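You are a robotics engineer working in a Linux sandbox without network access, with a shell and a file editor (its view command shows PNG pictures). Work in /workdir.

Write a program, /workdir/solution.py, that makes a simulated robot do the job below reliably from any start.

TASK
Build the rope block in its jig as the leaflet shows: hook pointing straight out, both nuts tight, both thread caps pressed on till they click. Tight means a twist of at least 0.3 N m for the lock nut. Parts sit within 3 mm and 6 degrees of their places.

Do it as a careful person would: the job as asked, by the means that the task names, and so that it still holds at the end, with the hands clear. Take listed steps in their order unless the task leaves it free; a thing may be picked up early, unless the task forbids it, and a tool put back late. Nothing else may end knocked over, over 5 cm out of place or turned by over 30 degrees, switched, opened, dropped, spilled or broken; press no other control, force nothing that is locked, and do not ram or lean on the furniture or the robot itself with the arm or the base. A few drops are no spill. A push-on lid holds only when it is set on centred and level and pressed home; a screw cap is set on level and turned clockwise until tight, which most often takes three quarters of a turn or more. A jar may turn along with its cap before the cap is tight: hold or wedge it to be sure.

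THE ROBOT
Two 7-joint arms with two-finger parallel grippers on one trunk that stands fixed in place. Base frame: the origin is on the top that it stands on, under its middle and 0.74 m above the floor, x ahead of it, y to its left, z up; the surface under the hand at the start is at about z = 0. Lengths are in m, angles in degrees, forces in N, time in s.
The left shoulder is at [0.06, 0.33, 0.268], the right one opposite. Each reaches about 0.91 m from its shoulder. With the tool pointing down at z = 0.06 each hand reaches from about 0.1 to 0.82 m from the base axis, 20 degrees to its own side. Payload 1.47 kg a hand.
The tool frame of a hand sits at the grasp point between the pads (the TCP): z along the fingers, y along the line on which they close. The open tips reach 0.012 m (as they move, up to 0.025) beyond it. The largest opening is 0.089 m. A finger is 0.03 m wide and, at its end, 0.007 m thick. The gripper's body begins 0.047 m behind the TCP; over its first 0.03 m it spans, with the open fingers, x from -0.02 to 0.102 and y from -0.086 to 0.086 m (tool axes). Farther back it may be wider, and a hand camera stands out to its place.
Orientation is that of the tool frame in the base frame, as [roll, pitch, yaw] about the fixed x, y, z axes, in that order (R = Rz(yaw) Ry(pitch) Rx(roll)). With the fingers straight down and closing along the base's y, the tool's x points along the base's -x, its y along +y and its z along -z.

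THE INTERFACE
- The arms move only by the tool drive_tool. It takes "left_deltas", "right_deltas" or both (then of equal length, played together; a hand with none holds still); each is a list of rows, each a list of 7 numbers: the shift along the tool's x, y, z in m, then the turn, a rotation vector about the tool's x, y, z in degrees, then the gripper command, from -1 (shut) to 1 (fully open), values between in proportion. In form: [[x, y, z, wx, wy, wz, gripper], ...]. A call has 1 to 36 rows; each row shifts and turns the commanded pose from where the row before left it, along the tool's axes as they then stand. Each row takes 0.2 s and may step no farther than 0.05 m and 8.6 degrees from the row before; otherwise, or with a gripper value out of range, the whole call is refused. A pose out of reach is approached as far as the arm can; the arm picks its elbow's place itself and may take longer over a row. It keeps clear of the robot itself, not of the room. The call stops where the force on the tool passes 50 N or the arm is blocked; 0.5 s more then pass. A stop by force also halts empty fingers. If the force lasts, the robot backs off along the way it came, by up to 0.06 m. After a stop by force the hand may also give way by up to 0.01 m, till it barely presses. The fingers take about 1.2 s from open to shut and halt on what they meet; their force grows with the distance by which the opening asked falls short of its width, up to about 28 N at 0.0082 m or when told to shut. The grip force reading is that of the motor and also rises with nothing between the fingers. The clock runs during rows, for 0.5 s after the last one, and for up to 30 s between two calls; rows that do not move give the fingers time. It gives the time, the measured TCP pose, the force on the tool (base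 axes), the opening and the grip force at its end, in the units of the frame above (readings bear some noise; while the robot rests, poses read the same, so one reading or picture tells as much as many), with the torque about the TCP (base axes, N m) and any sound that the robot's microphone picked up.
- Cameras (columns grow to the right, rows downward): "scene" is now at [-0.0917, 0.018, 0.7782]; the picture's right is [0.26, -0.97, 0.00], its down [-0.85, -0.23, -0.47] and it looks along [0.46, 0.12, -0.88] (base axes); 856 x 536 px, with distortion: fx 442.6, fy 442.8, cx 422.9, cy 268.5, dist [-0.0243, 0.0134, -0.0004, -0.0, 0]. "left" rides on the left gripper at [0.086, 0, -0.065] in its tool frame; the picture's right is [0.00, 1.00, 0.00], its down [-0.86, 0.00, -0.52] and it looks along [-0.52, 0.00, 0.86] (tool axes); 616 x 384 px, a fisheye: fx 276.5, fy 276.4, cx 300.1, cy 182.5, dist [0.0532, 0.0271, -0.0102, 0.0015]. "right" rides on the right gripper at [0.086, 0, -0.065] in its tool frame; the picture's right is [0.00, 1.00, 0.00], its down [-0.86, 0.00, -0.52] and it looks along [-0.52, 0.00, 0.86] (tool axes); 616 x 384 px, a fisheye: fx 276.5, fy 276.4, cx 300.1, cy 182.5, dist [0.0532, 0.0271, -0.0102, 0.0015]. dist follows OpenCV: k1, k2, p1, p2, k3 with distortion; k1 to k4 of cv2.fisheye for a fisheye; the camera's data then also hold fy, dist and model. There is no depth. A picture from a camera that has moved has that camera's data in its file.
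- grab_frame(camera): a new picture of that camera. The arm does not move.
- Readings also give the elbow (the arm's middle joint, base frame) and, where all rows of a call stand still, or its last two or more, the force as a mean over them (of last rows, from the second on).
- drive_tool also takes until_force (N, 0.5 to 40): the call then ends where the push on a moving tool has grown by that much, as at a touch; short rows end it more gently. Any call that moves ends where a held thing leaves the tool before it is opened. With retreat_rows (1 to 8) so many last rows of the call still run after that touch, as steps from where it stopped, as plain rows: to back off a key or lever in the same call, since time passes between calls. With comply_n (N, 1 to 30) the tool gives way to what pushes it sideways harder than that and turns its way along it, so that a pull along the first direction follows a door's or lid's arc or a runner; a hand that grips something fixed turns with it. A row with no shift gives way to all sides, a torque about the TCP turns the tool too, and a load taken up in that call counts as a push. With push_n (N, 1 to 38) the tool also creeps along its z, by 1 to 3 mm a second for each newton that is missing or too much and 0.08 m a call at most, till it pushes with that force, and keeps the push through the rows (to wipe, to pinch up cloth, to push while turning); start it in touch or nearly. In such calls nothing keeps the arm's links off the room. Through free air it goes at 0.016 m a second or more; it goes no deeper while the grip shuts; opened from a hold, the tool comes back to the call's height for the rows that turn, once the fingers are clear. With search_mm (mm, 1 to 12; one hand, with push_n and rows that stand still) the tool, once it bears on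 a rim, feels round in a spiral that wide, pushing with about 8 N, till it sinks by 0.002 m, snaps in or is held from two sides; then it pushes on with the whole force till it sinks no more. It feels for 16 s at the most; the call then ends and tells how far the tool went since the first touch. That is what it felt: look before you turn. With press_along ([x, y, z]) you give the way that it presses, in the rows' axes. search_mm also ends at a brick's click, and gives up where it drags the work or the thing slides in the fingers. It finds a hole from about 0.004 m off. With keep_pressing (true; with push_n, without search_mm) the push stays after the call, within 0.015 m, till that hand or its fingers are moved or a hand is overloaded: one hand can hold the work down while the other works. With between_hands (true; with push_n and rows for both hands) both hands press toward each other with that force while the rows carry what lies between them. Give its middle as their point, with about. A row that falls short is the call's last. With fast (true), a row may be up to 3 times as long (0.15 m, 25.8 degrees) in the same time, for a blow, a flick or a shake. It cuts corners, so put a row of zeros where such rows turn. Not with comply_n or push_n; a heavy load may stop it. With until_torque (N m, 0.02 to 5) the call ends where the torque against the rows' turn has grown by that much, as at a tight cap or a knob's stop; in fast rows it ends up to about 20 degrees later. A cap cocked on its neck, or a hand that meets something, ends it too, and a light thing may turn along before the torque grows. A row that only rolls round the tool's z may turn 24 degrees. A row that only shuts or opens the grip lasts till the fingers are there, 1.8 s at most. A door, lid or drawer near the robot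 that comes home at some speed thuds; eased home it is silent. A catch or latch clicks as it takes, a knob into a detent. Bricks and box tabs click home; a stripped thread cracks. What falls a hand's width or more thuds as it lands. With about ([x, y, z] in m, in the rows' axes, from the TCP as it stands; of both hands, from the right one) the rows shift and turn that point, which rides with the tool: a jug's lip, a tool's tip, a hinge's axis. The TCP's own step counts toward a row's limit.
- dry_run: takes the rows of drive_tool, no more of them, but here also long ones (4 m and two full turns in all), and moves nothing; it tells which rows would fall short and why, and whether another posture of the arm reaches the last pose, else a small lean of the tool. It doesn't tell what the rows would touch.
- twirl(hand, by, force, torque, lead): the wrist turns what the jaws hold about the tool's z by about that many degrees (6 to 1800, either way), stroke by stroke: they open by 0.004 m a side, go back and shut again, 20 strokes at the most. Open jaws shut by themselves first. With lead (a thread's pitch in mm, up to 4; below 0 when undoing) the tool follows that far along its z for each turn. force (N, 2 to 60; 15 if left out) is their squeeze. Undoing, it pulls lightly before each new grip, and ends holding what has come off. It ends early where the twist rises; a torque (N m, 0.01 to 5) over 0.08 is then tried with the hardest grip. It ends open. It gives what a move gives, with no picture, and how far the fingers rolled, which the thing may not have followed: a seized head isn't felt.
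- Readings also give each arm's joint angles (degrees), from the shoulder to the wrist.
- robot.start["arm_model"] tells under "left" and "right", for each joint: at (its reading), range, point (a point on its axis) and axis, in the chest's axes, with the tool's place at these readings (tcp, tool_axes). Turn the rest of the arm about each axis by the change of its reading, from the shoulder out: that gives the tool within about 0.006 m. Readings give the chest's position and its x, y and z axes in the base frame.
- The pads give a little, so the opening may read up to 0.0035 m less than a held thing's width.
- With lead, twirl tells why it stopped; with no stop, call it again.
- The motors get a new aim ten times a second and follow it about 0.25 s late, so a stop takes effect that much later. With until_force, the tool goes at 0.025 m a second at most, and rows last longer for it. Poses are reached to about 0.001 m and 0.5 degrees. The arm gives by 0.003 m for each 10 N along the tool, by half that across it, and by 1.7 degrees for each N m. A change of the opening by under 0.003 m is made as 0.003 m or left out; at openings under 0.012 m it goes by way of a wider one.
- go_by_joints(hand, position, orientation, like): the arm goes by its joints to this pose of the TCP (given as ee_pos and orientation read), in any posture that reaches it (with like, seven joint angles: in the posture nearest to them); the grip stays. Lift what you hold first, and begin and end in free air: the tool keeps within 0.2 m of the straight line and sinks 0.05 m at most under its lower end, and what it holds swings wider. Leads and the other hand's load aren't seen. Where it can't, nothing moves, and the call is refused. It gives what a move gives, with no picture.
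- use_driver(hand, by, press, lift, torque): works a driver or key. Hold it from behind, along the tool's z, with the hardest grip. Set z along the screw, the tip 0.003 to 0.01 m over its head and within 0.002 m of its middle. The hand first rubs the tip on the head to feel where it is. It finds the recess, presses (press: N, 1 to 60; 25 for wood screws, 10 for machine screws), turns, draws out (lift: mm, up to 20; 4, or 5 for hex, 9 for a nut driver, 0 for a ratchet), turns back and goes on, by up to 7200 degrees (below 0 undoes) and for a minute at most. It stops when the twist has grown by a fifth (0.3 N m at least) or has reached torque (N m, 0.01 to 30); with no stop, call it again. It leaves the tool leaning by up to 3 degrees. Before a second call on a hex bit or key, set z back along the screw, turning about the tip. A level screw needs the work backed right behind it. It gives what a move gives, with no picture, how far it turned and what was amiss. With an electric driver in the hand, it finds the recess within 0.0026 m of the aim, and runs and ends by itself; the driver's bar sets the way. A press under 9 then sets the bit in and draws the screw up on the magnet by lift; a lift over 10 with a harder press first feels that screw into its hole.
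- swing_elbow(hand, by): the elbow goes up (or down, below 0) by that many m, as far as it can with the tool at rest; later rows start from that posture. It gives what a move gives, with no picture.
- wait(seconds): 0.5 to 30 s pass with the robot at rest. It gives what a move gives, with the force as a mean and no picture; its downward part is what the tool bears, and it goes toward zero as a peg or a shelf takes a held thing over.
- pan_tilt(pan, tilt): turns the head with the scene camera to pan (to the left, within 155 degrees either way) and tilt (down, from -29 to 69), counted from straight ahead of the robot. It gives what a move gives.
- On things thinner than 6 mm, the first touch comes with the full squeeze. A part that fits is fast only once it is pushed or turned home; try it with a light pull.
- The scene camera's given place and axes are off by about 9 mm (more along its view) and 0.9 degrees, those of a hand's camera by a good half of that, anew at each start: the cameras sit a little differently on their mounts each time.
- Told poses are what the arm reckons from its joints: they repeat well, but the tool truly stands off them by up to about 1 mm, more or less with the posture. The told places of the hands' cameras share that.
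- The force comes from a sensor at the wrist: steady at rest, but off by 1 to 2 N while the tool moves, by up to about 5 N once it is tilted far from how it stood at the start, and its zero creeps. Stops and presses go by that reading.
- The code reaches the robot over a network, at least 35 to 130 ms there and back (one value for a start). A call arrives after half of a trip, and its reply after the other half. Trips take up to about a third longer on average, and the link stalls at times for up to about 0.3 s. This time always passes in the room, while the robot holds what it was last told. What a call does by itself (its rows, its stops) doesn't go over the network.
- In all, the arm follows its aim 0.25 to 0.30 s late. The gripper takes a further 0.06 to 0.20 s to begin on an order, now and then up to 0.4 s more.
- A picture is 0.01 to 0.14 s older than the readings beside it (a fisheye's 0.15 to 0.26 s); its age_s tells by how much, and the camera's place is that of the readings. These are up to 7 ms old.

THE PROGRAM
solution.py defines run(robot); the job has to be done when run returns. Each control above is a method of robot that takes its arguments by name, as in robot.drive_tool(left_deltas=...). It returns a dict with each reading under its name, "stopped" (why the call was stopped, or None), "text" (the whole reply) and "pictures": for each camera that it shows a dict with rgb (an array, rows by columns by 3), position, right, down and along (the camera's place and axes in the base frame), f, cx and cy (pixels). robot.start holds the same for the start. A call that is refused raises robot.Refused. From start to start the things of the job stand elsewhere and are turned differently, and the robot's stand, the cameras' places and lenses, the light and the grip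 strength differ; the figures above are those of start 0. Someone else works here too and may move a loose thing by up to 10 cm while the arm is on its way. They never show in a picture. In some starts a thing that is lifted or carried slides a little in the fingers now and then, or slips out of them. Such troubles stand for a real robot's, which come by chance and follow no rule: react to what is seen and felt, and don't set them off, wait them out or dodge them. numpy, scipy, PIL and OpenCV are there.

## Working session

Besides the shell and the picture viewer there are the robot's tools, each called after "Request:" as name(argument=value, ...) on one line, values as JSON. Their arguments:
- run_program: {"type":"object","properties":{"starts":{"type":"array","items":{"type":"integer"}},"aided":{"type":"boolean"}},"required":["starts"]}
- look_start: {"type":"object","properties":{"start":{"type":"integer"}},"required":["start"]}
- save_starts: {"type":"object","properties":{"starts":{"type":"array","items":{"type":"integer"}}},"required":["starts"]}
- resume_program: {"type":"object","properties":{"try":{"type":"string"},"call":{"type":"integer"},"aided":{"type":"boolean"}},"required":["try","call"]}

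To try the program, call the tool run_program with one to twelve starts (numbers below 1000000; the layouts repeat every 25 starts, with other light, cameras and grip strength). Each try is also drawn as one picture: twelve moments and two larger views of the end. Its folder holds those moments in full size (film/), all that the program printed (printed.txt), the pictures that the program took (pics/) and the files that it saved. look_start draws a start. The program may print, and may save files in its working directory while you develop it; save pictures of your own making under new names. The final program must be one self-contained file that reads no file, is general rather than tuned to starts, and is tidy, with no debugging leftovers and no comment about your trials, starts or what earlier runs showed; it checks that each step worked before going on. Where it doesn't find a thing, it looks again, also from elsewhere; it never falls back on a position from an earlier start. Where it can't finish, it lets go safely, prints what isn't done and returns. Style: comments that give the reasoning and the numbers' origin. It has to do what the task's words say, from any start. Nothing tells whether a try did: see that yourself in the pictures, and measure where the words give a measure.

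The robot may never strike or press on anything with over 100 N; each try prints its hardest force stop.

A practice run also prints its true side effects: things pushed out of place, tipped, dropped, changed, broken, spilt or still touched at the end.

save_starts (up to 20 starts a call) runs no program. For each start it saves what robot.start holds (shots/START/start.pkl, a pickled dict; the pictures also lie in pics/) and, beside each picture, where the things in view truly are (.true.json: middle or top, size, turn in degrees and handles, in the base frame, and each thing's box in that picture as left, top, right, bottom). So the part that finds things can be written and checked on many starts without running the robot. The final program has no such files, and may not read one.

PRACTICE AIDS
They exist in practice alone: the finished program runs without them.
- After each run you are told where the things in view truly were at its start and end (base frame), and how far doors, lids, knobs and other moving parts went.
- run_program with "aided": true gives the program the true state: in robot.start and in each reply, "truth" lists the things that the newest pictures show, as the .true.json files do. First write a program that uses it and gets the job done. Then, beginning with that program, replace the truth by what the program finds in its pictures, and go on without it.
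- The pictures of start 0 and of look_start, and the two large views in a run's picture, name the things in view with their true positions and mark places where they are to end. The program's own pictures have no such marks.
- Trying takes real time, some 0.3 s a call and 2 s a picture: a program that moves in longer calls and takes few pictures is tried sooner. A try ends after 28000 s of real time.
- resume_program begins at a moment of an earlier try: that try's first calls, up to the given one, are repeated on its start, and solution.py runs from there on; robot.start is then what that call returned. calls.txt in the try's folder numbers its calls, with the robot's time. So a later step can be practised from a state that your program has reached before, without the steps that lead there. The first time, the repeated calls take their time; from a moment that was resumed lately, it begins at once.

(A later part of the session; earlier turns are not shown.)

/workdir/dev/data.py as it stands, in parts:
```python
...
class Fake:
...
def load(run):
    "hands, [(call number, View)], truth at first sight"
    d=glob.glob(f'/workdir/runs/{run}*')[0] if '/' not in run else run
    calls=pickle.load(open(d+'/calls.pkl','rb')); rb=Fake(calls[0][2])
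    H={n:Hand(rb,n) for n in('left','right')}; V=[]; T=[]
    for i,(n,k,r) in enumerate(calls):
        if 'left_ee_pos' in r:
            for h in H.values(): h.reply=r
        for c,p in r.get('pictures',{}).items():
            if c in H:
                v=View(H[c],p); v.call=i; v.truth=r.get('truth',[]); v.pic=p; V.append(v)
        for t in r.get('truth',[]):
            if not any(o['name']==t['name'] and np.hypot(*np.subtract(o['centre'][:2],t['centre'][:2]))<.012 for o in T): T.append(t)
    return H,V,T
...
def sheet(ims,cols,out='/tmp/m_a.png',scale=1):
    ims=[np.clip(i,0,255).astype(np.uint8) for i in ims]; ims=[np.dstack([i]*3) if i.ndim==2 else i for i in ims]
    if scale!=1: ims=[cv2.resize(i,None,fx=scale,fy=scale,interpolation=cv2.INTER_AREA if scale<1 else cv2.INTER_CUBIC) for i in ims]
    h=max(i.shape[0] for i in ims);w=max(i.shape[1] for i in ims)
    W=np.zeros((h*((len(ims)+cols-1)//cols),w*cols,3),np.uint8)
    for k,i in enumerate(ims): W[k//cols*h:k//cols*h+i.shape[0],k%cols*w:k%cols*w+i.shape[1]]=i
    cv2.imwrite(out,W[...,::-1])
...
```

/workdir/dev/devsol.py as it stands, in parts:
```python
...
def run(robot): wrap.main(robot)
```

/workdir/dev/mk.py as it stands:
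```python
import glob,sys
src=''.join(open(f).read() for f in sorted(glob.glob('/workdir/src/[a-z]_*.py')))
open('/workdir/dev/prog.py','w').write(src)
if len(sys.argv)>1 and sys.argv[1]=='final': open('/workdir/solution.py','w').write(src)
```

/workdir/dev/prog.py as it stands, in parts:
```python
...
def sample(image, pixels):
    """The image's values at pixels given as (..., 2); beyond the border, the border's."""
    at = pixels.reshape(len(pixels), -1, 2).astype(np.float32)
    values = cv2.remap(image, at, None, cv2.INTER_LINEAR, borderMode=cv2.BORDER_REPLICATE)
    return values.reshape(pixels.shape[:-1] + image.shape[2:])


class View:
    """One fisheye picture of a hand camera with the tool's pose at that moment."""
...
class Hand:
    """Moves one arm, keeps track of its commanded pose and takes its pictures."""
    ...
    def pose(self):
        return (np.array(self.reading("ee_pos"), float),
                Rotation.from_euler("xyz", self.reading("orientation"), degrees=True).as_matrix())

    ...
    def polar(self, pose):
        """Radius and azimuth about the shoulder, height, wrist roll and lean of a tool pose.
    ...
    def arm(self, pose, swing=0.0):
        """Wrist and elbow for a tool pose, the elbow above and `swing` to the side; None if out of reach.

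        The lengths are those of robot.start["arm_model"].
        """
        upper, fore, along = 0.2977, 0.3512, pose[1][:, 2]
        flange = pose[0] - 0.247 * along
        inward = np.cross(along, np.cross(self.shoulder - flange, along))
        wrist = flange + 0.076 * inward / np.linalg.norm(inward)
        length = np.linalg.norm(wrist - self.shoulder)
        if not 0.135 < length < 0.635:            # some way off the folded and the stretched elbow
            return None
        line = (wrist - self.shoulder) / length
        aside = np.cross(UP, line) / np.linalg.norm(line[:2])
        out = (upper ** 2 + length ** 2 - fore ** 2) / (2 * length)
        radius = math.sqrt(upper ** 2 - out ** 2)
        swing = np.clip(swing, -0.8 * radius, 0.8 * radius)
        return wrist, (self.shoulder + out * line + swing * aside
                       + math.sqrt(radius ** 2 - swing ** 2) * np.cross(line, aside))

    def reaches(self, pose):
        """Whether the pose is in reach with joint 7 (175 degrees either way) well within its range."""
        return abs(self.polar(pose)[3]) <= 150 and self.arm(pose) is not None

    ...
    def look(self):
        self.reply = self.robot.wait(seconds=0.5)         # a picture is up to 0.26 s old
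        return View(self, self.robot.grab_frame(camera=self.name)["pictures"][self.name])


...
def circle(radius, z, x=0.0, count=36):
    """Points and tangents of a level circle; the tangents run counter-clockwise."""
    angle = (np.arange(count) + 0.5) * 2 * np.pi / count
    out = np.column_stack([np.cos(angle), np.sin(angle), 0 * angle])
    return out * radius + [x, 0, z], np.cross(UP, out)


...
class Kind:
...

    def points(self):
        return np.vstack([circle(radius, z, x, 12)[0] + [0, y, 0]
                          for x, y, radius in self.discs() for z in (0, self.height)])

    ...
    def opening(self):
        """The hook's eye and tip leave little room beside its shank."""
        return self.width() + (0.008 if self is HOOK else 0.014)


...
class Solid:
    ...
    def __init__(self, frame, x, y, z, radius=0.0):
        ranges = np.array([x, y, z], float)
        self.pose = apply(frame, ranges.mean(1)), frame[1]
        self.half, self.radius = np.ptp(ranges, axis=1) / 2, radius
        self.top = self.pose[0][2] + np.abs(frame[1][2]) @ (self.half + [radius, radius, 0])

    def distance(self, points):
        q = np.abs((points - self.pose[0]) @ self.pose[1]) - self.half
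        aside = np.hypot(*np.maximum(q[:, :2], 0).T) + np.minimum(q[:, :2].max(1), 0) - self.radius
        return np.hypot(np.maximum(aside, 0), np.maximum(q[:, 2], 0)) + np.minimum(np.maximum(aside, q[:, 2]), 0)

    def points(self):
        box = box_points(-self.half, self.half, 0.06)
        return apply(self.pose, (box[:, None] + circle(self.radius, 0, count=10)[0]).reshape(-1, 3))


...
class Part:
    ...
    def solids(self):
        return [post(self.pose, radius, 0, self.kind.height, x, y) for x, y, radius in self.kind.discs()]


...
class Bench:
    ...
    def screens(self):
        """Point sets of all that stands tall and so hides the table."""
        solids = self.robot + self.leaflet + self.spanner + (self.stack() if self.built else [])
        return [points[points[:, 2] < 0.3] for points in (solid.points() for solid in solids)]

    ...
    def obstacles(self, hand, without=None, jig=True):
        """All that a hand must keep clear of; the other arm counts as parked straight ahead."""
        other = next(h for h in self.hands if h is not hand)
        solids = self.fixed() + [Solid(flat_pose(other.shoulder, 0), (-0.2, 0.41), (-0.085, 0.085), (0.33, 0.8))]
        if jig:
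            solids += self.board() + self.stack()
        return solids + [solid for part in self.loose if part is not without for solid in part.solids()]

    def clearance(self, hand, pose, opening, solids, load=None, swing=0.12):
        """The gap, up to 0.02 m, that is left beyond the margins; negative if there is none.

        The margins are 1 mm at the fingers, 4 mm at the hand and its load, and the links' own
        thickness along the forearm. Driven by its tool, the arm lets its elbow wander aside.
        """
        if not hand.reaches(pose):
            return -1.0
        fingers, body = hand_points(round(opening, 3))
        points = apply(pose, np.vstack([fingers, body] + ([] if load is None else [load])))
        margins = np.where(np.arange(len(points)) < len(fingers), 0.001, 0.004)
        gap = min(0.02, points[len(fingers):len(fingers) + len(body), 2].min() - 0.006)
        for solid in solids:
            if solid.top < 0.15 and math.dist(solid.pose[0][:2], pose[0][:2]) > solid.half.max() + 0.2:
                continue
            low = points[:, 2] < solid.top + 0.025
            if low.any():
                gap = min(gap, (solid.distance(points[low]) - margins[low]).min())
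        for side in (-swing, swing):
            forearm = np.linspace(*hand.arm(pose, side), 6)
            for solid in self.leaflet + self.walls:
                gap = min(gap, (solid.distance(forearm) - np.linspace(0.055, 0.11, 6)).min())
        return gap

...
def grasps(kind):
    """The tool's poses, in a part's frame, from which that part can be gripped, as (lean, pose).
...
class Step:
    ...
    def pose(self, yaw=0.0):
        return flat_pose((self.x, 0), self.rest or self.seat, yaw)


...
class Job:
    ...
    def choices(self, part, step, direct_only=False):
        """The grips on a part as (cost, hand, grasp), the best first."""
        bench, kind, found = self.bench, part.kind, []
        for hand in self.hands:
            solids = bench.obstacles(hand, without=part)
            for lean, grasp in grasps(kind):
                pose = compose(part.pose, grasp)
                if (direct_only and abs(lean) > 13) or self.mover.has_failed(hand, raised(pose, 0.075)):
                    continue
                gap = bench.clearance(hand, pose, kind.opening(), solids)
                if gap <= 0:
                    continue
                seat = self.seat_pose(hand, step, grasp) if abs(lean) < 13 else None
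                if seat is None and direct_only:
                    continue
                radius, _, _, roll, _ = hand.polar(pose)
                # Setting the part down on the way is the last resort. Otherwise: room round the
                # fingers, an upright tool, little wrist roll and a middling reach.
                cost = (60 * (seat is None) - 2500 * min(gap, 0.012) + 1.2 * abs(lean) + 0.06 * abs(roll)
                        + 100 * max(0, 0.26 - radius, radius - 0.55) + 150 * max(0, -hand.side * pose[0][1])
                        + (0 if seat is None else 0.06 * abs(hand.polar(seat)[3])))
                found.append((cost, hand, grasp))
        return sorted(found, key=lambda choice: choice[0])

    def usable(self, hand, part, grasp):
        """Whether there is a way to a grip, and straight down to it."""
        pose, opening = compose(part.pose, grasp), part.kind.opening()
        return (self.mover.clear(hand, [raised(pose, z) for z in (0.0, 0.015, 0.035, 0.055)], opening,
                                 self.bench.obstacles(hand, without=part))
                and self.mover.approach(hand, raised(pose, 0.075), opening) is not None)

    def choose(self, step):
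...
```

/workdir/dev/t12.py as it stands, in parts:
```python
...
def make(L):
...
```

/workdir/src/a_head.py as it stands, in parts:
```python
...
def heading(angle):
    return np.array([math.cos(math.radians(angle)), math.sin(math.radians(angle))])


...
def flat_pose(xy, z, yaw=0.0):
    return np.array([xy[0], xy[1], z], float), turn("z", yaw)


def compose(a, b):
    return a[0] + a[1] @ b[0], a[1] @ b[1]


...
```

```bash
        short = next(z for z in np.arange(0.0005, 0.06, 0.001)
                     if all(pin.distance(body + z * UP).min() > 0.002 for pin in bench.pins()))
        goal = raised(seat, short)
        shifts = [np.r_[radius * heading(angle), 0] for radius, angles in (
            (0.0008, (0, 180, 90, 270)), (0.0012, (45, 225, 135, 315)), (0.002, (0, 180, 90, 270))) for angle in angles]
        missing = hand.lower(goal, 3)
        for shift in shifts:
            if missing < 0.002:
                break
            self.still_held(hand)
            aside = goal[0] + shift, goal[1]
            hand.follow([raised(hand.aim, 0.002), raised(aside, missing + 0.002)], rest=1)
            missing = hand.lower(aside, 3)
        if missing >= 0.002:
            hand.lift(seat[0][2] + 0.135 - step.pose()[0][2])
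        return missing < 0.002

    def seated(self, hand, step):
        """Looks whether the part lies on its seat."""
        bench = self.bench
        yaw = yaw_and_lean(hand.aim[1])[0]
        middle = apply(bench.plate, (step.x, 0, 0))[:2]
        self.mover.travel(hand, (np.array([*(middle + 0.03 * heading(yaw)), 0.15]), tool_axes(yaw)), FULL_OPENING)
        view = hand.look()
        self.measure_pins([view])
        mask = view.unhidden([post(bench.plate, 0.006, step.seat + step.kind.height, PIN_TOP, x).points()
                              for x in (0, PIN_GAP)], margin=1)
        starts = (0, 20, 40) if step.kind is NUT else (0,)
        seat = compose(bench.plate, flat_pose((step.x, 0), step.seat))
        pose, share = max((fit_level([view], [mask], step.kind.edges, compose(seat, flat_pose((0, 0), 0, yaw)),
                                     (0.001, 10.0 if step.kind.period else 1e-3), (3, 1.5, 1)) for yaw in starts),
                          key=lambda fit: fit[1])
        return share > 0.4 and math.dist(pose[0], seat[0]) < 0.002

    def tighten(self, hand, step):
        """Runs the nut down its thread (1.5 mm a turn, some six turns) and tightens it."""
        yaw = yaw_and_lean(hand.aim[1])[0]
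        xy = apply(self.bench.plate, (step.x, 0, 0))[:2]
        tips = step.rest + 0.002
        for _ in range(8):
            hand.move(hand.line((np.array([*xy, tips + tip_reach(NUT.width())]), tool_axes(yaw))), rest=1)
            hand.reply = self.robot.twirl(hand=hand.name, by=720, lead=1.5, torque=0.5, force=20)
            hand.aim, hand.opening = hand.pose(), hand.reading("grip_width")
            if "rose to the torque" in (hand.reply["stopped"] or ""):
                hand.grip(NUT.opening())
                return
            # The next two turns take the tips 3 mm lower; they must stay above the top plate.
            yaw = yaw_and_lean(hand.aim[1])[0]
            tips = max(hand.aim[0][2] - tip_reach(NUT.width()), step.seat + 0.0035)
        raise Trouble("the nut does not get tight")

    def press(self, hand, step):
        """Presses the cap home with the shut fingertips; it takes up to about 35 N."""
        xy = apply(self.bench.plate, (step.x, 0, 0))[:2]
        home = np.array([*xy, step.seat + CAP.height + tip_reach(0)]), tool_axes(yaw_and_lean(hand.aim[1])[0])
        hand.lift(home[0][2] + 0.008)
        hand.move(hand.line(raised(home, 0.008)))
        hand.grip(0.0)
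        for force in (24, 32, 39):
            # The arm gives by 3 mm for each 10 N.
            hand.follow(hand.line(raised(home, -0.016), step=0.001), until_force=force)
            clicked = bool(hand.reply.get("heard"))
            hand.move(hand.line(raised(home, 0.004)))
            if clicked:
                return
        raise Trouble("the cap did not click")

    def place(self, step):
        """Fetches a part and slides it on; returns the hand, or None if it had to be set down."""
        hand = self.pick(step)
        for _ in range(2):
            seat = self.line_up(hand, step)
            if seat is None:
                break
            if self.slide_on(hand, step, seat):
                self.release(hand)
                return hand
        self.set_down(hand, step)
        return None

    def do(self, step):
        for _ in range(8):
            try:
                hand = self.place(step)
            except Trouble as trouble:
                print(f"{step.name()}: {trouble}")
                self.recover(step)
                continue
            if hand:
                if step.kind is NUT:
                    self.tighten(hand, step)
                if step.kind is CAP:
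                    self.press(hand, step)
                hand.lift(0.15)
                self.bench.built.append(Part(step.kind, flat_pose((step.x, 0), step.seat)))
                self.seated(hand, step)
                return
        raise Trouble("it failed eight times")

    def recover(self, step):
        hand = self.mover.active
        if hand and self.held:
            self.set_down(hand, step)
        elif hand:
            hand.lift(hand.aim[0][2] + 0.05)

    def build(self):
        self.survey()
        while self.steps:
            self.do(self.steps[0])
            self.steps.pop(0)
        self.mover.park()


def run(robot):
    job = Job(robot)
    try:
        job.build()
        print("The rope block is built.")
    except Trouble as trouble:
        print(f"Stopped: {trouble}. Not done: {'; '.join(step.name() for step in job.steps)}")
E
sed -i 's/^import functools$/import functools\nimport itertools/' src/a_head.py
cat > dev/wrap.py <<'E'
"""Development harness: records calls and logs what the program does."""
import sys,time,pickle,traceback; sys.path.insert(0,'/workdir/dev')
import prog, numpy as np
from prog import *
from rec import Rec
LOG=[]; FITS=[]; STATE=[]
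def main(robot,job_hook=None):
    R=Rec(robot)
    def now():
        return next((r['time'] for n,k,r in R.calls[::-1] if 'time' in r),0)
    def log(*a): LOG.append(f'[{len(R.calls)-1} {now():.0f}s] '+' '.join(str(x) for x in a))
    def say(*a): log('!!',*a); print(f'[{len(R.calls)-1}]',*a)
    prog.print=say; prog.log=log
    def after(cls,name,fmt):
        f=getattr(cls,name)
        def g(*a,**k):
            r=f(*a,**k); s=fmt(r,*a,**k)
            if s is not None: log(name,s)
            return r
        setattr(cls,name,g)
    def pol(h,p): return np.round(h.polar(p)*[100,1,100,1,1]).astype(int).tolist()
    fl=prog.fit_level
    def fit_level(views,masks,edges,pose,*a,**k):
        p,q=fl(views,masks,edges,pose,*a,**k); d=compose(invert(pose),p); who=sys._getframe(1)
        while who.f_code.co_name.startswith('<') or who.f_code.co_name.startswith('fit'): who=who.f_back
        log('   fit',who.f_code.co_name,(d[0][:2]*1e3).round(2),round(bearing(d[1][:,0]),1),'q',round(q,2))
        FITS.append(dict(who=who.f_code.co_name,line=len(LOG)-1,calls=[v.call for v in views],pose=p,start=pose,q=q,px=[v.project(apply(p,edges(apply(invert(p),v.camera()[0]))[0])) for v in views],masks=[m>0 for m in masks]))
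        return p,q
    prog.fit_level=fit_level
    lk=Hand.look
    def look(h):
        v=lk(h); v.call=len(R.calls)-1; return v
    Hand.look=look
    after(prog,'calibrate',lambda r,v,j:f'{len(v)} {r[0][0].round(4)} {bearing(r[0][1][:,0]):.2f} q {r[1]:.2f}')
    after(Job,'survey',lambda r,j:[(p.kind.name[:5],*p.pose[0][:2].round(3).tolist(),round(p.score,2)) for p in j.bench.loose])
    after(Job,'choose',lambda r,j,s:f'{s.kind.name} {r[1].pose[0][:2].round(3)} {r[0].name} {pol(r[0],compose(r[1].pose,r[2]))}')
    after(Job,'look_at',lambda r,j,s:f'{np.round(s,2)} {r is not None}')
    after(Job,'spare_place',lambda r,*a:r[0].pose[0].round(3))
    after(Hand,'lower',lambda r,h,g,f:f'{r*1e3:.1f} F{h.reading("ft_force")} M{h.reading("moment")}')
    after(Hand,'grip',lambda r,h,o:f'{r*1e3:.1f}' if o==0 else None)
    after(Job,'seated',lambda r,j,h,s,*a:f'{s.name()} {r}')
    do=Job.do
    def do2(j,step):
        log('=====',step.name())
        STATE.append(dict(call=len(R.calls)-1,steps=len(j.steps),mounts=[h.mount for h in j.hands],hues=[h.table_hue for h in j.hands],aims=[h.aim for h in j.hands],openings=[h.opening for h in j.hands],active=j.mover.active and j.mover.active.name,
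            bench={k:getattr(j.bench,k) for k in('leaflet','walls','rack','spanner','jig','plate')},loose=[(p.kind.name,p.pose,p.score) for p in j.bench.loose]))
        return do(j,step)
    Job.do=do2
    t0=time.process_time()
    try: (job_hook or prog.run)(R)
    except Exception: say(traceback.format_exc()[-900:])
    finally:
        for i,(n,k,r) in enumerate(R.calls):
            if n=='twirl' or 'heard' in r: LOG.append(f'#{i} {n} {r.get("fingers rolled")} {r.get("heard")} {(r.get("stopped") or "")[:50]}')
        LOG.append(f'cpu {time.process_time()-t0:.0f}')
        R.save(); open('log.txt','w').write('\n'.join(LOG)+'\n'); pickle.dump((FITS,STATE),open('fits.pkl','wb'))
E
cat > dev/devsol.py <<'E'
import sys; sys.path.insert(0,'/workdir/dev')
import wrap
def run(robot): wrap.main(robot)
E
cp dev/devsol.py solution.py; python3 dev/mk.py; cd dev; python3 -c "import prog"; cat > t12.py <<'E'
# offline check of the planner on all layouts, from the truth
from t7 import *
from lay import layout
import time,sys
start=pickle.load(open('/workdir/shots/0/start.pkl','rb'))
def make(L):
    T=layout(L); j=Job(Fake(start)); b=j.bench
    t=[t for t in T if 'pinned' in t['name']][0]; b.jig=b.plate=flat_pose(np.array(t['centre'][:2])-.016*heading(t['yaw']),0,t['yaw'])
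    lf=[t for t in T if 'leaf' in t['name']]
    if lf: t=lf[0]; b.set_leaflet(flat_pose(np.array(t['centre'][:2])-.0965*heading(t['yaw']+90),0,t['yaw']))
    b.loose=[Part(*true_pose(t)) for t in T if t['name'][:6] in K]; b.set_rack()
    c=apply(b.jig,[.42,.03,0])[:2]; b.set_spanner(np.array([c+u*b.jig[1][:2,1] for u in(-.04,0,.04)]))
    j.chart=Map(*TABLE,.01); j.chart.weight[:]=1; j.chart.total[:]=1
    return j
if __name__=='__main__':
  for L in map(int,sys.argv[1:]) if sys.argv[1:] else range(25):
    j=make(L); b=j.bench; o=[]; t0=time.time()
    for s in STEPS:
        try:
            h,p,g=j.choose(s); pose=compose(p.pose,g); P=h.polar(pose); gap=b.clearance(h,pose,s.kind.opening(),b.obstacles(h,p)); b.loose.remove(p)
            d=j.seat_pose(h,s,g) is not None
            if not d: h.aim=raised(pose,.045); j.held=Part(s.kind,invert(g)); j.spare_place(h,s)
            o.append(h.name[0]+(f'[{s.kind.name[:6]} r{P[0]:.2f} roll{P[3]:.0f} lean{P[4]:.0f} gap{gap*1e3:.0f}{"" if d else " RELAY"}]' if abs(P[4])>1 or not d or (gap<.004 and not s.kind.foot) else ''))
        except Trouble as e: o.append(f'<{e}>')
        b.built.append(Part(s.kind,flat_pose((s.x,0),s.seat)))
    print(L,round(time.time()-t0),''.join(o))
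E
time python3 t12.py 0 1 2 9 16
```

```text
0 22 llrr[brass  r0.56 roll-36 lean-12 gap1]l[sheave r0.21 roll4 lean10 gap20]l[hook r0.33 roll-3 lean0 gap20 RELAY]rl[spacer r0.20 roll-1 lean10 gap20]l[sheave r0.17 roll145 lean-12 gap20]rrlrl
1 26 llrllr<no hand can get at a divider plate>rlrlrrr
2 24 lr[sheave r0.60 roll72 lean20 gap20 RELAY]lrl[sheave r0.82 roll-2 lean-40 gap20 RELAY]lrr[spacer r0.41 roll-2 lean10 gap20]<no hand can get at a sheave>lrr[lock n r0.74 roll-54 lean-12 gap20]ll
9 29 rrl[divide r0.71 roll24 lean-6 gap6]rrr[hook r0.20 roll84 lean20 gap20 RELAY]r[divide r0.71 roll-26 lean-6 gap6]rr<no hand can get at a top plate>rrrl[thread r0.47 roll-5 lean10 gap12]
16 26 rrrrrrl[divide r0.71 roll21 lean-6 gap5]rr[sheave r0.12 roll-2 lean28 gap11 RELAY]<no hand can get at a top plate>rr[lock n r0.59 roll-140 lean20 gap20 RELAY]rl
real	2m6.667s
user	2m6.242s
sys	0m0.067s
```

```bash
cd /workdir/dev; cat > t13.py <<'E'
from t12 import *
import cProfile,pstats
def why(j,h,pose,op,solids):
    b=j.bench
    if not h.reaches(pose): return 'reach'
    g=[(b.clearance(h,pose,op,[s]),i) for i,s in enumerate(solids)]; m=min(g); s=solids[m[1]]
    return f'gap {m[0]*1e3:.1f} none {b.clearance(h,pose,op,[])*1e3:.1f} at {s.pose[0].round(3)} top {s.top:.3f}'
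for L,kind in ((1,DIVIDER),(9,TOP_PLATE),(16,TOP_PLATE)):
    j=make(L); b=j.bench; s=[s for s in STEPS if s.kind is kind][0]
    for p in b.loose:
        if p.kind is kind:
            print(L,p.pose[0],[(round(c),h.name,h.polar(compose(p.pose,g)).round(2).tolist(),j.usable(h,p,g)) for c,h,g in j.choices(p,s)][:3])
            h=j.hands[L==1]
            for lean,g in list(grasps(kind))[:4]: print('   ',lean,h.polar(compose(p.pose,g)).round(2),why(j,h,compose(p.pose,g),kind.opening(),b.obstacles(h,p)))
j=make(0); cProfile.run('j.choose(STEPS[1])','/tmp/prof'); pstats.Stats('/tmp/prof').sort_stats('cumtime').print_stats(14)
E
python3 t13.py | cut -c1-220 | grep -v '^$'
```

```text
1 [ 0.25  -0.307  0.014] []
    0 [1.90e-01 6.90e+00 4.00e-02 8.31e+01 0.00e+00] reach
    0 [ 1.90e-01  6.90e+00  4.00e-02 -9.69e+01  0.00e+00] reach
    -6 [ 1.900e-01  7.410e+00  4.000e-02  8.259e+01 -6.000e+00] reach
    -6 [ 1.900e-01  6.390e+00  4.000e-02 -9.639e+01 -6.000e+00] reach
1 [ 0.34  -0.307  0.014] [(-8, 'right', [0.28, 4.69, 0.04, 85.31, 0.0], True), (-1, 'right', [0.28, 4.69, 0.04, -94.69, 0.0], True), (0, 'right', [0.28, 5.04, 0.04, 84.96, -6.0], True)]
    0 [2.800e-01 4.690e+00 4.000e-02 8.531e+01 0.000e+00] gap 6.0 none 20.0 at [ 0.34  -0.319  0.006] top 0.011
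    0 [ 2.800e-01  4.690e+00  4.000e-02 -9.469e+01  0.000e+00] gap 6.0 none 20.0 at [ 0.34  -0.319  0.006] top 0.011
    -6 [ 2.800e-01  5.040e+00  4.000e-02  8.496e+01 -6.000e+00] gap 5.9 none 20.0 at [ 0.34  -0.319  0.006] top 0.011
    -6 [ 2.800e-01  4.340e+00  4.000e-02 -9.434e+01 -6.000e+00] gap 5.9 none 20.0 at [ 0.34  -0.319  0.006] top 0.011
9 [0.707 0.13  0.014] [(16, 'left', [0.68, -17.09, 0.04, 17.09, -12.0], False), (84, 'left', [0.68, -17.17, 0.04, 17.17, -20.0], False)]
    0 [ 6.8000e-01 -1.7170e+01  4.0000e-02 -1.6283e+02  0.0000e+00] reach
    0 [  0.68 -17.17   0.04  17.17   0.  ] gap -14.6 none -14.6 at [0.   0.   0.01] top 0.020
    -6 [ 6.8000e-01 -1.7220e+01  4.0000e-02 -1.6278e+02 -6.0000e+00] reach
    -6 [  0.68 -17.13   0.04  17.13  -6.  ] gap -11.5 none -11.5 at [0.   0.   0.01] top 0.020
16 [0.70902193 0.12883738 0.014     ] [(17, 'left', [0.68, -17.15, 0.04, 14.15, -12.0], False), (84, 'left', [0.68, -17.22, 0.04, 14.22, -20.0], False)]
    0 [ 6.8000e-01 -1.7220e+01  4.0000e-02 -1.6578e+02  0.0000e+00] reach
    0 [  0.68 -17.22   0.04  14.22   0.  ] gap -16.9 none -16.9 at [0.   0.   0.01] top 0.020
    -6 [ 6.8000e-01 -1.7250e+01  4.0000e-02 -1.6575e+02 -6.0000e+00] reach
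    -6 [  0.68 -17.18   0.04  14.18  -6.  ] gap -13.4 none -13.4 at [0.   0.   0.01] top 0.020
Thu Dec 31 00:49:55 2026    /tmp/prof
         2525682 function calls in 4.012 seconds
   Ordered by: cumulative time
   List reduced from 207 to 14 due to restriction <14>
   ncalls  tottime  percall  cumtime  percall filename:lineno(function)
        1    0.000    0.000    4.012    4.012 {built-in method builtins.exec}
        1    0.000    0.000    4.012    4.012 <string>:1(<module>)
        1    0.000    0.000    4.012    4.012 /workdir/dev/prog.py:1233(choose)
        3    0.009    0.003    3.972    1.324 /workdir/dev/prog.py:1202(choices)
     1835    0.506    0.000    3.662    0.002 /workdir/dev/prog.py:856(clearance)
    27897    1.148    0.000    2.047    0.000 /workdir/dev/prog.py:745(distance)
      262    0.003    0.000    1.638    0.006 /workdir/dev/prog.py:1191(seat_pose)
      265    0.000    0.000    1.419    0.005 /workdir/dev/prog.py:937(clear)
      535    0.000    0.000    1.419    0.003 {built-in method builtins.all}
      804    0.001    0.000    1.418    0.002 /workdir/dev/prog.py:938(<genexpr>)
   174469    1.035    0.000    1.035    0.000 {method 'reduce' of 'numpy.ufunc' objects}
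    87696    0.028    0.000    0.986    0.000 {method 'max' of 'numpy.ndarray' objects}
     3981    0.068    0.000    0.669    0.000 /workdir/dev/prog.py:304(arm)
```

```bash
cd /workdir; cat > dev/ed.py <<'E'
import glob
def rep(old,new,count=1):
    hits=[f for f in sorted(glob.glob('/workdir/src/[a-z]_*.py')) if old in open(f).read()]
    assert len(hits)==1 or (count==0 and hits),(len(hits),old)
    for f in hits:
        s=open(f).read(); assert count==0 or s.count(old)==count,(s.count(old),old)
        open(f,'w').write(s.replace(old,new))
def between(a,b,new):
    "replaces from the start of a up to (not including) b"
    hits=[f for f in sorted(glob.glob('/workdir/src/[a-z]_*.py')) if a in open(f).read()]
    assert len(hits)==1,(len(hits),a)
    s=open(hits[0]).read(); assert s.count(a)==1,a; i=s.index(a); k=s.index(b,i) if b else len(s)
    open(hits[0],'w').write(s[:i]+new+s[k:])
E
cd dev; python3 - <<'E'
from ed import *
rep("if not 0.135 < length < 0.635:            # some way off the folded and the stretched elbow","if not 0.113 < length < 0.637:            # the folded and the stretched elbow")
between("        swing = np.clip(swing, -0.8 * radius","    def reaches",'''        cos, sin = heading(swing)
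        return wrist, self.shoulder + out * line + radius * (cos * np.cross(line, aside) + sin * aside)

''')
rep("the elbow above and `swing` to the side; None if out of reach.","the elbow `swing` degrees aside; None if out of reach.")
rep("swing=0.12","swing=20.0",0)
rep("<= 150 and self.arm","<= 158 and self.arm")
between("        aside = np.hypot(*np.maximum(q[:, :2], 0).T)","    def points(self):\n        box",'''        x, y, z = q.T
        aside = np.hypot(np.maximum(x, 0), np.maximum(y, 0)) + np.minimum(np.maximum(x, y), 0) - self.radius
        return np.hypot(np.maximum(aside, 0), np.maximum(z, 0)) + np.minimum(np.maximum(aside, z), 0)

''')
rep("        self.top = self.pose[0][2] + np.abs(frame[1][2]) @ (self.half + [radius, radius, 0])\n","        self.extent = np.abs(frame[1]) @ (self.half + [radius, radius, 0])     # along the base's axes\n")
between("        for solid in solids:\n            if solid.top < 0.15","        for side in (-swing",'''        lowest, highest = points.min(0) - 0.025, points.max(0) + 0.025
        for solid in solids:
            low, high = solid.pose[0] - solid.extent, solid.pose[0] + solid.extent
            if (low < highest).all() and (high > lowest).all():
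                near = points[:, 2] < high[2] + 0.025
                gap = min(gap, (solid.distance(points[near]) - margins[near]).min())
''')
rep("cost = (60 * (seat is None) - 2500 * min(gap, 0.012) + 1.2 * abs(lean) + 0.06 * abs(roll)\n                        + 100 * max(0, 0.26 - radius, radius - 0.55) + 150 * max(0, -hand.side * pose[0][1])",
    "cost = (60 * (seat is None) + np.interp(gap, (0, 0.004, 0.012), (90, 15, 0))\n                        + 1.2 * abs(lean) + 0.06 * abs(roll)\n                        + 100 * max(0, 0.26 - radius, radius - 0.55) + 150 * max(0, -hand.side * pose[0][1])")
E
python3 mk.py; time (python3 t12.py 0 1 2 3 4 5 6 7 8 9 10 11 > /tmp/a.txt & python3 t12.py 12 13 14 15 16 17 18 19 20 21 22 23 24 > /tmp/b.txt; wait); cat /tmp/a.txt /tmp/b.txt
```

```text
0 9 llrr[brass  r0.56 roll-156 lean10 gap15]ll[hook r0.33 roll-3 lean0 gap20 RELAY]rll[sheave r0.17 roll-5 lean10 gap20]rrlrl
1 11 llrllrrrlrlrrr
2 8 rrlrr[sheave r0.78 roll-22 lean-20 gap9 RELAY]lrll[sheave r0.82 roll-2 lean-40 gap20 RELAY]lrr[lock n r0.74 roll6 lean-12 gap20]lr[thread r0.33 roll-117 lean-12 gap9]
3 9 llrl[brass  r0.12 roll-2 lean20 gap20 RELAY]llrl[spacer r0.13 roll-5 lean20 gap20 RELAY]lrlrll
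4 10 rlrl[brass  r0.14 roll3 lean20 gap20 RELAY]l[sheave r0.18 roll8 lean10 gap20]lrlr[sheave r0.52 roll125 lean10 gap20]rllll
5 9 rlrll[sheave r0.18 roll-2 lean10 gap20]l<no hand can get at a divider plate>rr[sheave r0.55 roll-149 lean10 gap11]rrrlr[thread r0.13 roll-17 lean20 gap8 RELAY]
6 10 llrlllrl[spacer r0.34 roll-113 lean-6 gap5]l[sheave r0.12 roll-1 lean20 gap20 RELAY]rrlrl
7 11 lrrlll<no hand can get at a divider plate>rl[sheave r0.17 roll7 lean10 gap20]rlrrr
8 9 llrlll<no hand can get at a divider plate>l[spacer r0.34 roll81 lean10 gap9]r[sheave r0.53 roll-16 lean-6 gap20]rrlrr
9 10 rrl[divide r0.71 roll24 lean-6 gap6]l[brass  r0.38 roll2 lean10 gap20]lrr[divide r0.71 roll-26 lean-6 gap6]rrlrrlr
10 10 llrlll<no hand can get at a divider plate>l[spacer r0.12 roll-1 lean20 gap20 RELAY]lrrlrl
11 10 llrlll<no hand can get at a divider plate>ll[sheave r0.16 roll-0 lean10 gap20]rlrrrTraceback (most recent call last):
  File "/workdir/dev/t12.py", line 17, in <module>
    j=make(L); b=j.bench; o=[]; t0=time.time()
  File "/workdir/dev/t12.py", line 8, in make
    t=[t for t in T if 'pinned' in t['name']][0]; b.jig=b.plate=flat_pose(np.array(t['centre'][:2])-.016*heading(t['yaw']),0,t['yaw'])
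      ~~~~~~~~~~~~~~~~~~~~~~~~~~~~~~~~~~~~~~~^^^
IndexError: list index out of range

real	1m54.216s
user	1m54.490s
sys	0m0.139s
```

Request:
run_program(starts=[1,22], aided=true)

```text
start 1: the program ran to its end; ended at 106 s after 73 calls; force stops 0; side effects: none; picture: runs/020_start1/film.png
truly, at the start (base frame, m): rope sheave middle [0.286, 0.375, 0.008], turned 148.0 degrees; rope sheave middle [0.325, 0.227, 0.008], turned 17.0 degrees; rope sheave middle [0.235, 0.108, 0.008], turned 155.0 degrees; divider plate middle [0.25, -0.323, 0.016], turned -90.0 degrees; black spacer middle [0.401, -0.113, 0.008], turned -75.0 degrees; divider plate middle [0.34, -0.323, 0.016], turned -90.0 degrees; black spacer middle [0.463, 0.296, 0.008], turned -43.0 degrees; top cheek plate middle [0.43, -0.323, 0.017], turned -90.0 degrees; brass hook bush middle [0.378, 0.308, 0.008], turned -171.0 degrees; lifting hook middle [0.471, 0.017, 0.008], turned 93.0 degrees; lock nut middle [0.341, 0.301, 0.006], turned 4.0 degrees; thread cap middle [0.467, -0.107, 0.008], turned 108.0 degrees; lock nut middle [0.466, -0.237, 0.006], turned 136.0 degrees; thread cap middle [0.212, -0.106, 0.008], turned 99.0 degrees; block leaflet middle [0.627, -0.119, 0.133], turned -90.0 degrees; pinned cheek plate middle [0.3, -0.046, 0.051], turned -90.0 degrees
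truly, at the end (base frame, m): rope sheave middle [0.286, 0.375, 0.008], turned 148.0 degrees; rope sheave middle [0.325, 0.227, 0.008], turned 17.0 degrees; rope sheave middle [0.235, 0.108, 0.008], turned 155.0 degrees; divider plate middle [0.25, -0.323, 0.016], turned -90.0 degrees; black spacer middle [0.401, -0.113, 0.008], turned -75.0 degrees; divider plate middle [0.34, -0.323, 0.016], turned -90.0 degrees; black spacer middle [0.463, 0.296, 0.008], turned -43.0 degrees; top cheek plate middle [0.43, -0.323, 0.017], turned -90.0 degrees; brass hook bush middle [0.378, 0.308, 0.008], turned -171.0 degrees; lifting hook middle [0.471, 0.017, 0.008], turned 93.0 degrees; lock nut middle [0.341, 0.301, 0.006], turned 4.0 degrees; thread cap middle [0.467, -0.107, 0.008], turned 108.0 degrees; lock nut middle [0.466, -0.237, 0.006], turned 136.0 degrees; thread cap middle [0.212, -0.106, 0.008], turned 99.0 degrees; pinned cheek plate middle [0.3, -0.046, 0.051], turned -90.0 degrees; block leaflet middle [0.627, -0.119, 0.133], turned -90.0 degrees
[73] Stopped: the left camera's pictures do not fit the pinned plate. Not done: spacer on the hook pin at 12 mm; sheave on the main pin at 12 mm; divider plate on the main pin at 28 mm; brass bush on the hook pin at 32 mm; sheave on the main pin at 32 mm; hook on the hook pin at 32 mm; divider plate on the main pin at 48 mm; spacer on the hook pin at 52 mm; sheave on the main pin at 52 mm; top plate on the main pin at 68 mm; lock nut on the main pin at 75 mm; lock nut on the hook pin at 75 mm; thread cap on the main pin at 88 mm; thread cap on the hook pin at 88 mm

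start 22: the program ran to its end; ended at 374 s after 247 calls; force stops 0; side effects: none; picture: runs/020_start22/film.png
truly, at the start (base frame, m): rope sheave middle [0.409, 0.393, 0.008], turned 6.0 degrees; rope sheave middle [0.478, 0.26, 0.008], turned -93.0 degrees; rope sheave middle [0.262, 0.337, 0.008], turned -76.0 degrees; divider plate middle [0.25, -0.273, 0.016], turned -90.0 degrees; black spacer middle [0.372, -0.193, 0.008], turned 23.0 degrees; divider plate middle [0.34, -0.273, 0.016], turned -90.0 degrees; black spacer middle [0.132, 0.107, 0.008], turned -66.0 degrees; top cheek plate middle [0.43, -0.273, 0.017], turned -90.0 degrees; brass hook bush middle [0.507, 0.022, 0.008], turned -36.0 degrees; lifting hook middle [0.264, 0.226, 0.008], turned -101.0 degrees; lock nut middle [0.418, 0.196, 0.006], turned -128.0 degrees; thread cap middle [0.457, 0.001, 0.008], turned -171.0 degrees; lock nut middle [0.258, 0.103, 0.006], turned 45.0 degrees; thread cap middle [0.41, 0.023, 0.008], turned -162.0 degrees; pinned cheek plate middle [0.3, 0.004, 0.051], turned -90.0 degrees; block leaflet middle [0.672, -0.06, 0.133], turned -91.0 degrees
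truly, at the end (base frame, m): rope sheave middle [0.409, 0.393, 0.008], turned 6.0 degrees; rope sheave middle [0.478, 0.26, 0.008], turned -93.0 degrees; rope sheave middle [0.262, 0.337, 0.008], turned -76.0 degrees; divider plate middle [0.25, -0.273, 0.016], turned -90.0 degrees; black spacer middle [0.372, -0.193, 0.008], turned 23.0 degrees; divider plate middle [0.34, -0.273, 0.016], turned -90.0 degrees; black spacer middle [0.132, 0.107, 0.008], turned -66.0 degrees; top cheek plate middle [0.43, -0.273, 0.017], turned -90.0 degrees; brass hook bush middle [0.507, 0.022, 0.008], turned -36.0 degrees; lifting hook middle [0.264, 0.226, 0.008], turned -101.0 degrees; lock nut middle [0.418, 0.196, 0.006], turned -128.0 degrees; thread cap middle [0.457, 0.001, 0.008], turned -171.0 degrees; lock nut middle [0.258, 0.103, 0.006], turned 45.0 degrees; thread cap middle [0.41, 0.023, 0.008], turned -162.0 degrees; blue box spanner middle [0.33, -0.4, 0.054], turned 0.0 degrees
[239] spacer on the hook pin at 12 mm: no hand can get at a spacer
[240] spacer on the hook pin at 12 mm: no hand can get at a spacer
[241] spacer on the hook pin at 12 mm: no hand can get at a spacer
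[242] spacer on the hook pin at 12 mm: no hand can get at a spacer
[243] spacer on the hook pin at 12 mm: no hand can get at a spacer
[244] spacer on the hook pin at 12 mm: no hand can get at a spacer
[245] spacer on the hook pin at 12 mm: no hand can get at a spacer
[246] spacer on the hook pin at 12 mm: no hand can get at a spacer
[247] Stopped: it failed eight times. Not done: spacer on the hook pin at 12 mm; sheave on the main pin at 12 mm; divider plate on the main pin at 28 mm; brass bush on the hook pin at 32 mm; sheave on the main pin at 32 mm; hook on the hook pin at 32 mm; divider plate on the main pin at 48 mm; spacer on the hook pin at 52 mm; sheave on the main pin at 52 mm; top plate on the main pin at 68 mm; lock nut on the main pin at 75 mm; lock nut on the hook pin at 75 mm; thread cap on the main pin at 88 mm; thread cap on the hook pin at 88 mm
```

```bash
cd /workdir; cat > dev/rv.py <<'E'
"""Rebuilds hands and views of a run made with the harness."""
from data import *
import sys
def open_run(run):
    d=sorted(glob.glob(f'/workdir/runs/{run}'))[-1]
    calls=pickle.load(open(d+'/calls.pkl','rb')); fits,state=pickle.load(open(d+'/fits.pkl','rb'))
    return d,calls,fits,state
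def views(calls,state=None,upto=10**9):
    rb=Fake(calls[0][2]); H={n:Hand(rb,n) for n in('left','right')}; V={}
    if state:
        for h,m in zip(H.values(),state[0]['mounts']): h.mount=m
    for i,(n,k,r) in enumerate(calls[:upto]):
        if 'left_ee_pos' in r:
            for h in H.values(): h.reply=r
        if n=='grab_frame':
            p=r['pictures'][k['camera']]; v=V[i]=View(H[k['camera']],p); v.call=i; v.truth=r.get('truth',[]); v.pic=p
    return H,V
def crops(calls,f,size=380,label=''):
    out=[]
    for c,px,m in zip(f['calls'],f['px'],f['masks']):
        rgb=list(calls[c][2]['pictures'].values())[0]['rgb']
        if not len(px): continue
        mid=(px.min(0)+px.max(0))/2; s=min(6,size/(np.ptp(px,axis=0).max()+40))
        M=np.array([[s,0,size/2-s*mid[0]],[0,s,size/2-s*mid[1]]]); im=cv2.warpAffine(rgb,M,(size,size),flags=cv2.INTER_CUBIC)
        for p,ok in zip(px,sample(m.astype(np.float32),px)>.5): cv2.circle(im,tuple(np.round(M@[*p,1]).astype(int)),1,(0,255,255) if ok else (255,0,255),-1)
        cv2.putText(im,f"{label}{c} {f['who'][-8:]} {f['q']:.2f}",(3,14),0,.5,(255,255,0)); out.append(im)
    return out
E
cut -c1-400 runs/020_start1/log.txt | head -5; cut -c1-700 runs/020_start22/log.txt | head -9; cd dev; python3 - <<'E'
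from rv import *
d,calls,fits,state=open_run('020_start1'); H,V=views(calls)
L=list(V.values()); print([(v.call,v.tool[0].round(2).tolist()) for v in L[12:]])
sheet([v.pic['rgb'] for v in L[:6]+L[12:18]],4,scale=.75)
E
```

```text
[73 106s] calibrate 7 [ 0.3064 -0.0405  0.    ] -91.74 q 0.25
[73 106s] !! Stopped: the left camera's pictures do not fit the pinned plate. Not done: spacer on the hook pin at 12 mm; sheave on the main pin at 12 mm; divider plate on the main pin at 28 mm; brass bush on the hook pin at 32 mm; sheave on the main pin at 32 mm; hook on the hook pin at 32 mm; divider plate on the main pin at 48 mm; spacer on the hook pin at 52 mm; sheave on the main pin at 52 mm;
cpu 5
[73 110s] calibrate 7 [0.2999 0.0203 0.    ] -90.09 q 0.89
[104 146s] calibrate 7 [0.2994 0.0199 0.    ] -89.95 q 0.92
[104 146s]    fit survey [6.73 5.93] 4.6 q 0.59
[111 161s] look_at [0.15 0.  ] True
[117 168s] look_at [0.15 0.22] True
[124 178s] look_at [ 0.15 -0.22] True
[131 188s] look_at [0.15 0.47] True
[138 199s] look_at [ 0.15 -0.47] True
[145 210s] look_at [0.38 0.  ] True
[(49, [0.31, -0.04, 0.19]), (53, [0.28, 0.0, 0.14]), (57, [0.31, 0.0, 0.14]), (61, [0.36, -0.05, 0.14]), (65, [0.27, -0.08, 0.19]), (69, [0.28, 0.0, 0.14]), (73, [0.32, -0.07, 0.14])]
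```

View /tmp/m_a.png

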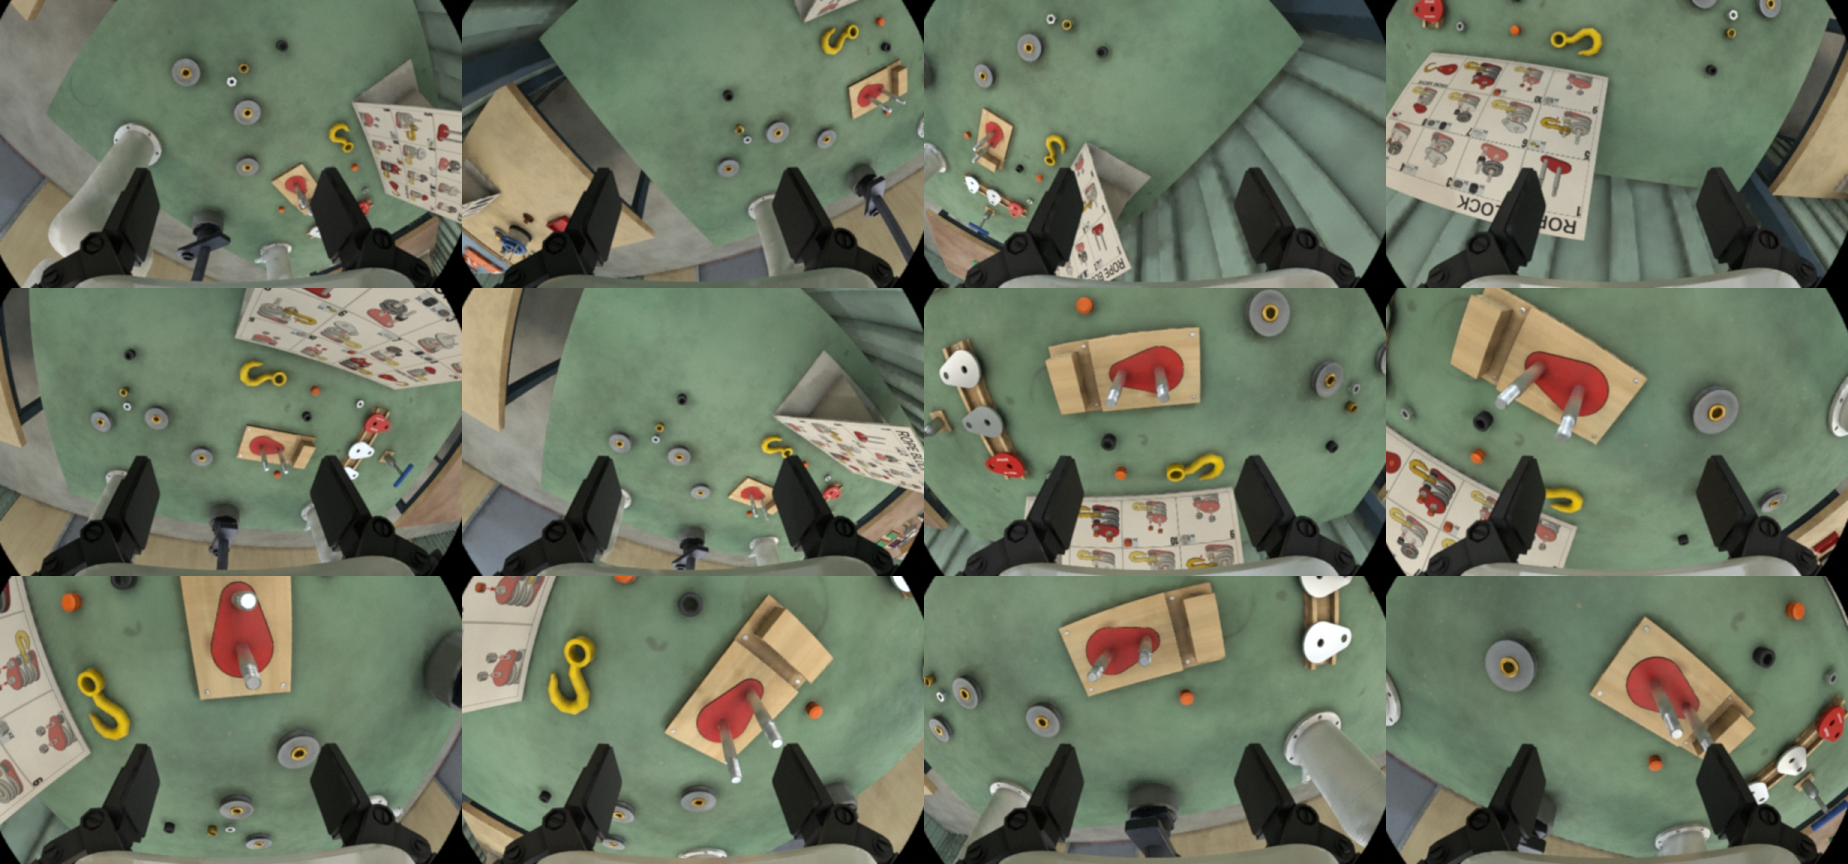

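```bash
cd /workdir; grep -a survey runs/020_start22/log.txt | cut -c1-900; cd dev; cat >> rv.py <<'E'
def job_at(calls,state,k=0):
    st=state[k]; j=Job(Fake(calls[0][2]))
    for h,m,a,o in zip(j.hands,st['mounts'],st['aims'],st['openings']): h.mount,h.aim,h.opening=m,a,o
    for key,v in st['bench'].items(): setattr(j.bench,key,v)
    KS={s.kind.name:s.kind for s in STEPS}
    j.bench.loose=[Part(KS[n],p,s) for n,p,s in st['loose']]; done=len(STEPS)-st['steps']
    j.steps=STEPS[done:]; j.bench.built=[Part(s.kind,flat_pose((s.x,0),s.seat)) for s in STEPS[:done]]
    j.mover.active=next((h for h in j.hands if h.name==st['active']),None)
    return j
def why(j,h,pose,op,solids,load=None):
    b=j.bench
    if not h.reaches(pose): return 'reach'
    m=min((b.clearance(h,pose,op,[s],load),i) for i,s in enumerate(solids)); s=solids[m[1]]
    return f'gap {m[0]*1e3:.1f} arm {b.clearance(h,pose,op,[])*1e3:.1f} at {s.pose[0].round(3)} ext {s.extent.round(3)}'
E
python3 - <<'E'
from rv import *
d,calls,fits,state=open_run('020_start22'); j=job_at(calls,state); b=j.bench
for s in b.walls+b.leaflet+b.rack+b.spanner: print(s.pose[0].round(3),s.extent.round(3))
E
```

```text
[104 146s]    fit survey [6.73 5.93] 4.6 q 0.59
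[226 335s] survey [('space', 0.375, -0.193, 0.97), ('space', 0.133, 0.107, 0.95), ('sheav', 0.407, 0.393, 0.93), ('sheav', 0.477, 0.262, 0.83), ('sheav', 0.261, 0.337, 0.95), ('brass', 0.506, 0.022, 0.92), ('hook', 0.268, 0.259, np.float64(0.98)), ('lock ', 0.26, 0.098, 0.81), ('threa', 0.417, 0.016, 0.89), ('threa', 0.462, -0.005, 0.92), ('lock ', 0.421, 0.198, 0.96), ('divid', 0.336, -0.255, np.float64(0.75)), ('divid', 0.246, -0.258, np.float64(0.84)), ('threa', 0.465, 0.017, 0.77), ('space', 0.792, 0.48, 0.78), ('space', 0.795, 0.326, 0.76), ('space', 0.795, -0.409, 0.82), ('space', 0.795, -0.535, 0.8), ('space', 0.8, -0.553, 0.76)]
[1.314e+00 1.000e-03 1.000e+00] [0.502 2.    1.   ]
[ 0.645 -0.059  0.131] [0.075 0.212 0.134]
[ 0.672 -0.06   0.004] [0.102 0.212 0.004]
[ 0.722 -0.061  0.1  ] [0.051 0.171 0.1  ]
[ 0.293 -0.268  0.005] [0.097 0.03  0.005]
[ 0.329 -0.4    0.092] [0.049 0.011 0.009]
[ 0.329 -0.4    0.045] [0.015 0.015 0.045]
[ 0.329 -0.4    0.015] [0.024 0.024 0.015]
```

```bash
cd /workdir/dev; python3 - <<'E'
from rv import *
d,calls,fits,state=open_run('020_start22'); j=job_at(calls,state); b=j.bench
p=b.loose[0]; print(p.pose, len(j.choices(p,STEPS[0])))
h=j.hands[1]
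for lean,g in list(grasps(SPACER))[:24:6]: print(why(j,h,compose(p.pose,g),SPACER.opening(),b.obstacles(h,p)))
print(state[0]['mounts'][0][0],state[0]['mounts'][1][0])
H,V=views(calls,state,105); M=Map(*TABLE,.00125)
for v in V.values(): M.add(v,b.screens())
sheet([(M.total/(M.weight[...,None]+1e-9)*110).transpose(1,0,2)[::-1,::-1]],1)
E
```

```text
(array([ 0.37453237, -0.19312209,  0.        ]), array([[1., 0., 0.],
       [0., 1., 0.],
       [0., 0., 1.]])) 352
gap 10.4 arm 20.0 at [ 0.336 -0.255  0.016] ext [0.03  0.03  0.002]
gap 18.0 arm 20.0 at [ 0.336 -0.255  0.016] ext [0.03  0.03  0.002]
gap 10.4 arm 20.0 at [ 0.336 -0.255  0.016] ext [0.03  0.03  0.002]
gap 18.0 arm 20.0 at [ 0.336 -0.255  0.016] ext [0.03  0.03  0.002]
[ 0.08689276 -0.0026502  -0.06416821] [ 0.08975858  0.00203692 -0.06415726]
```

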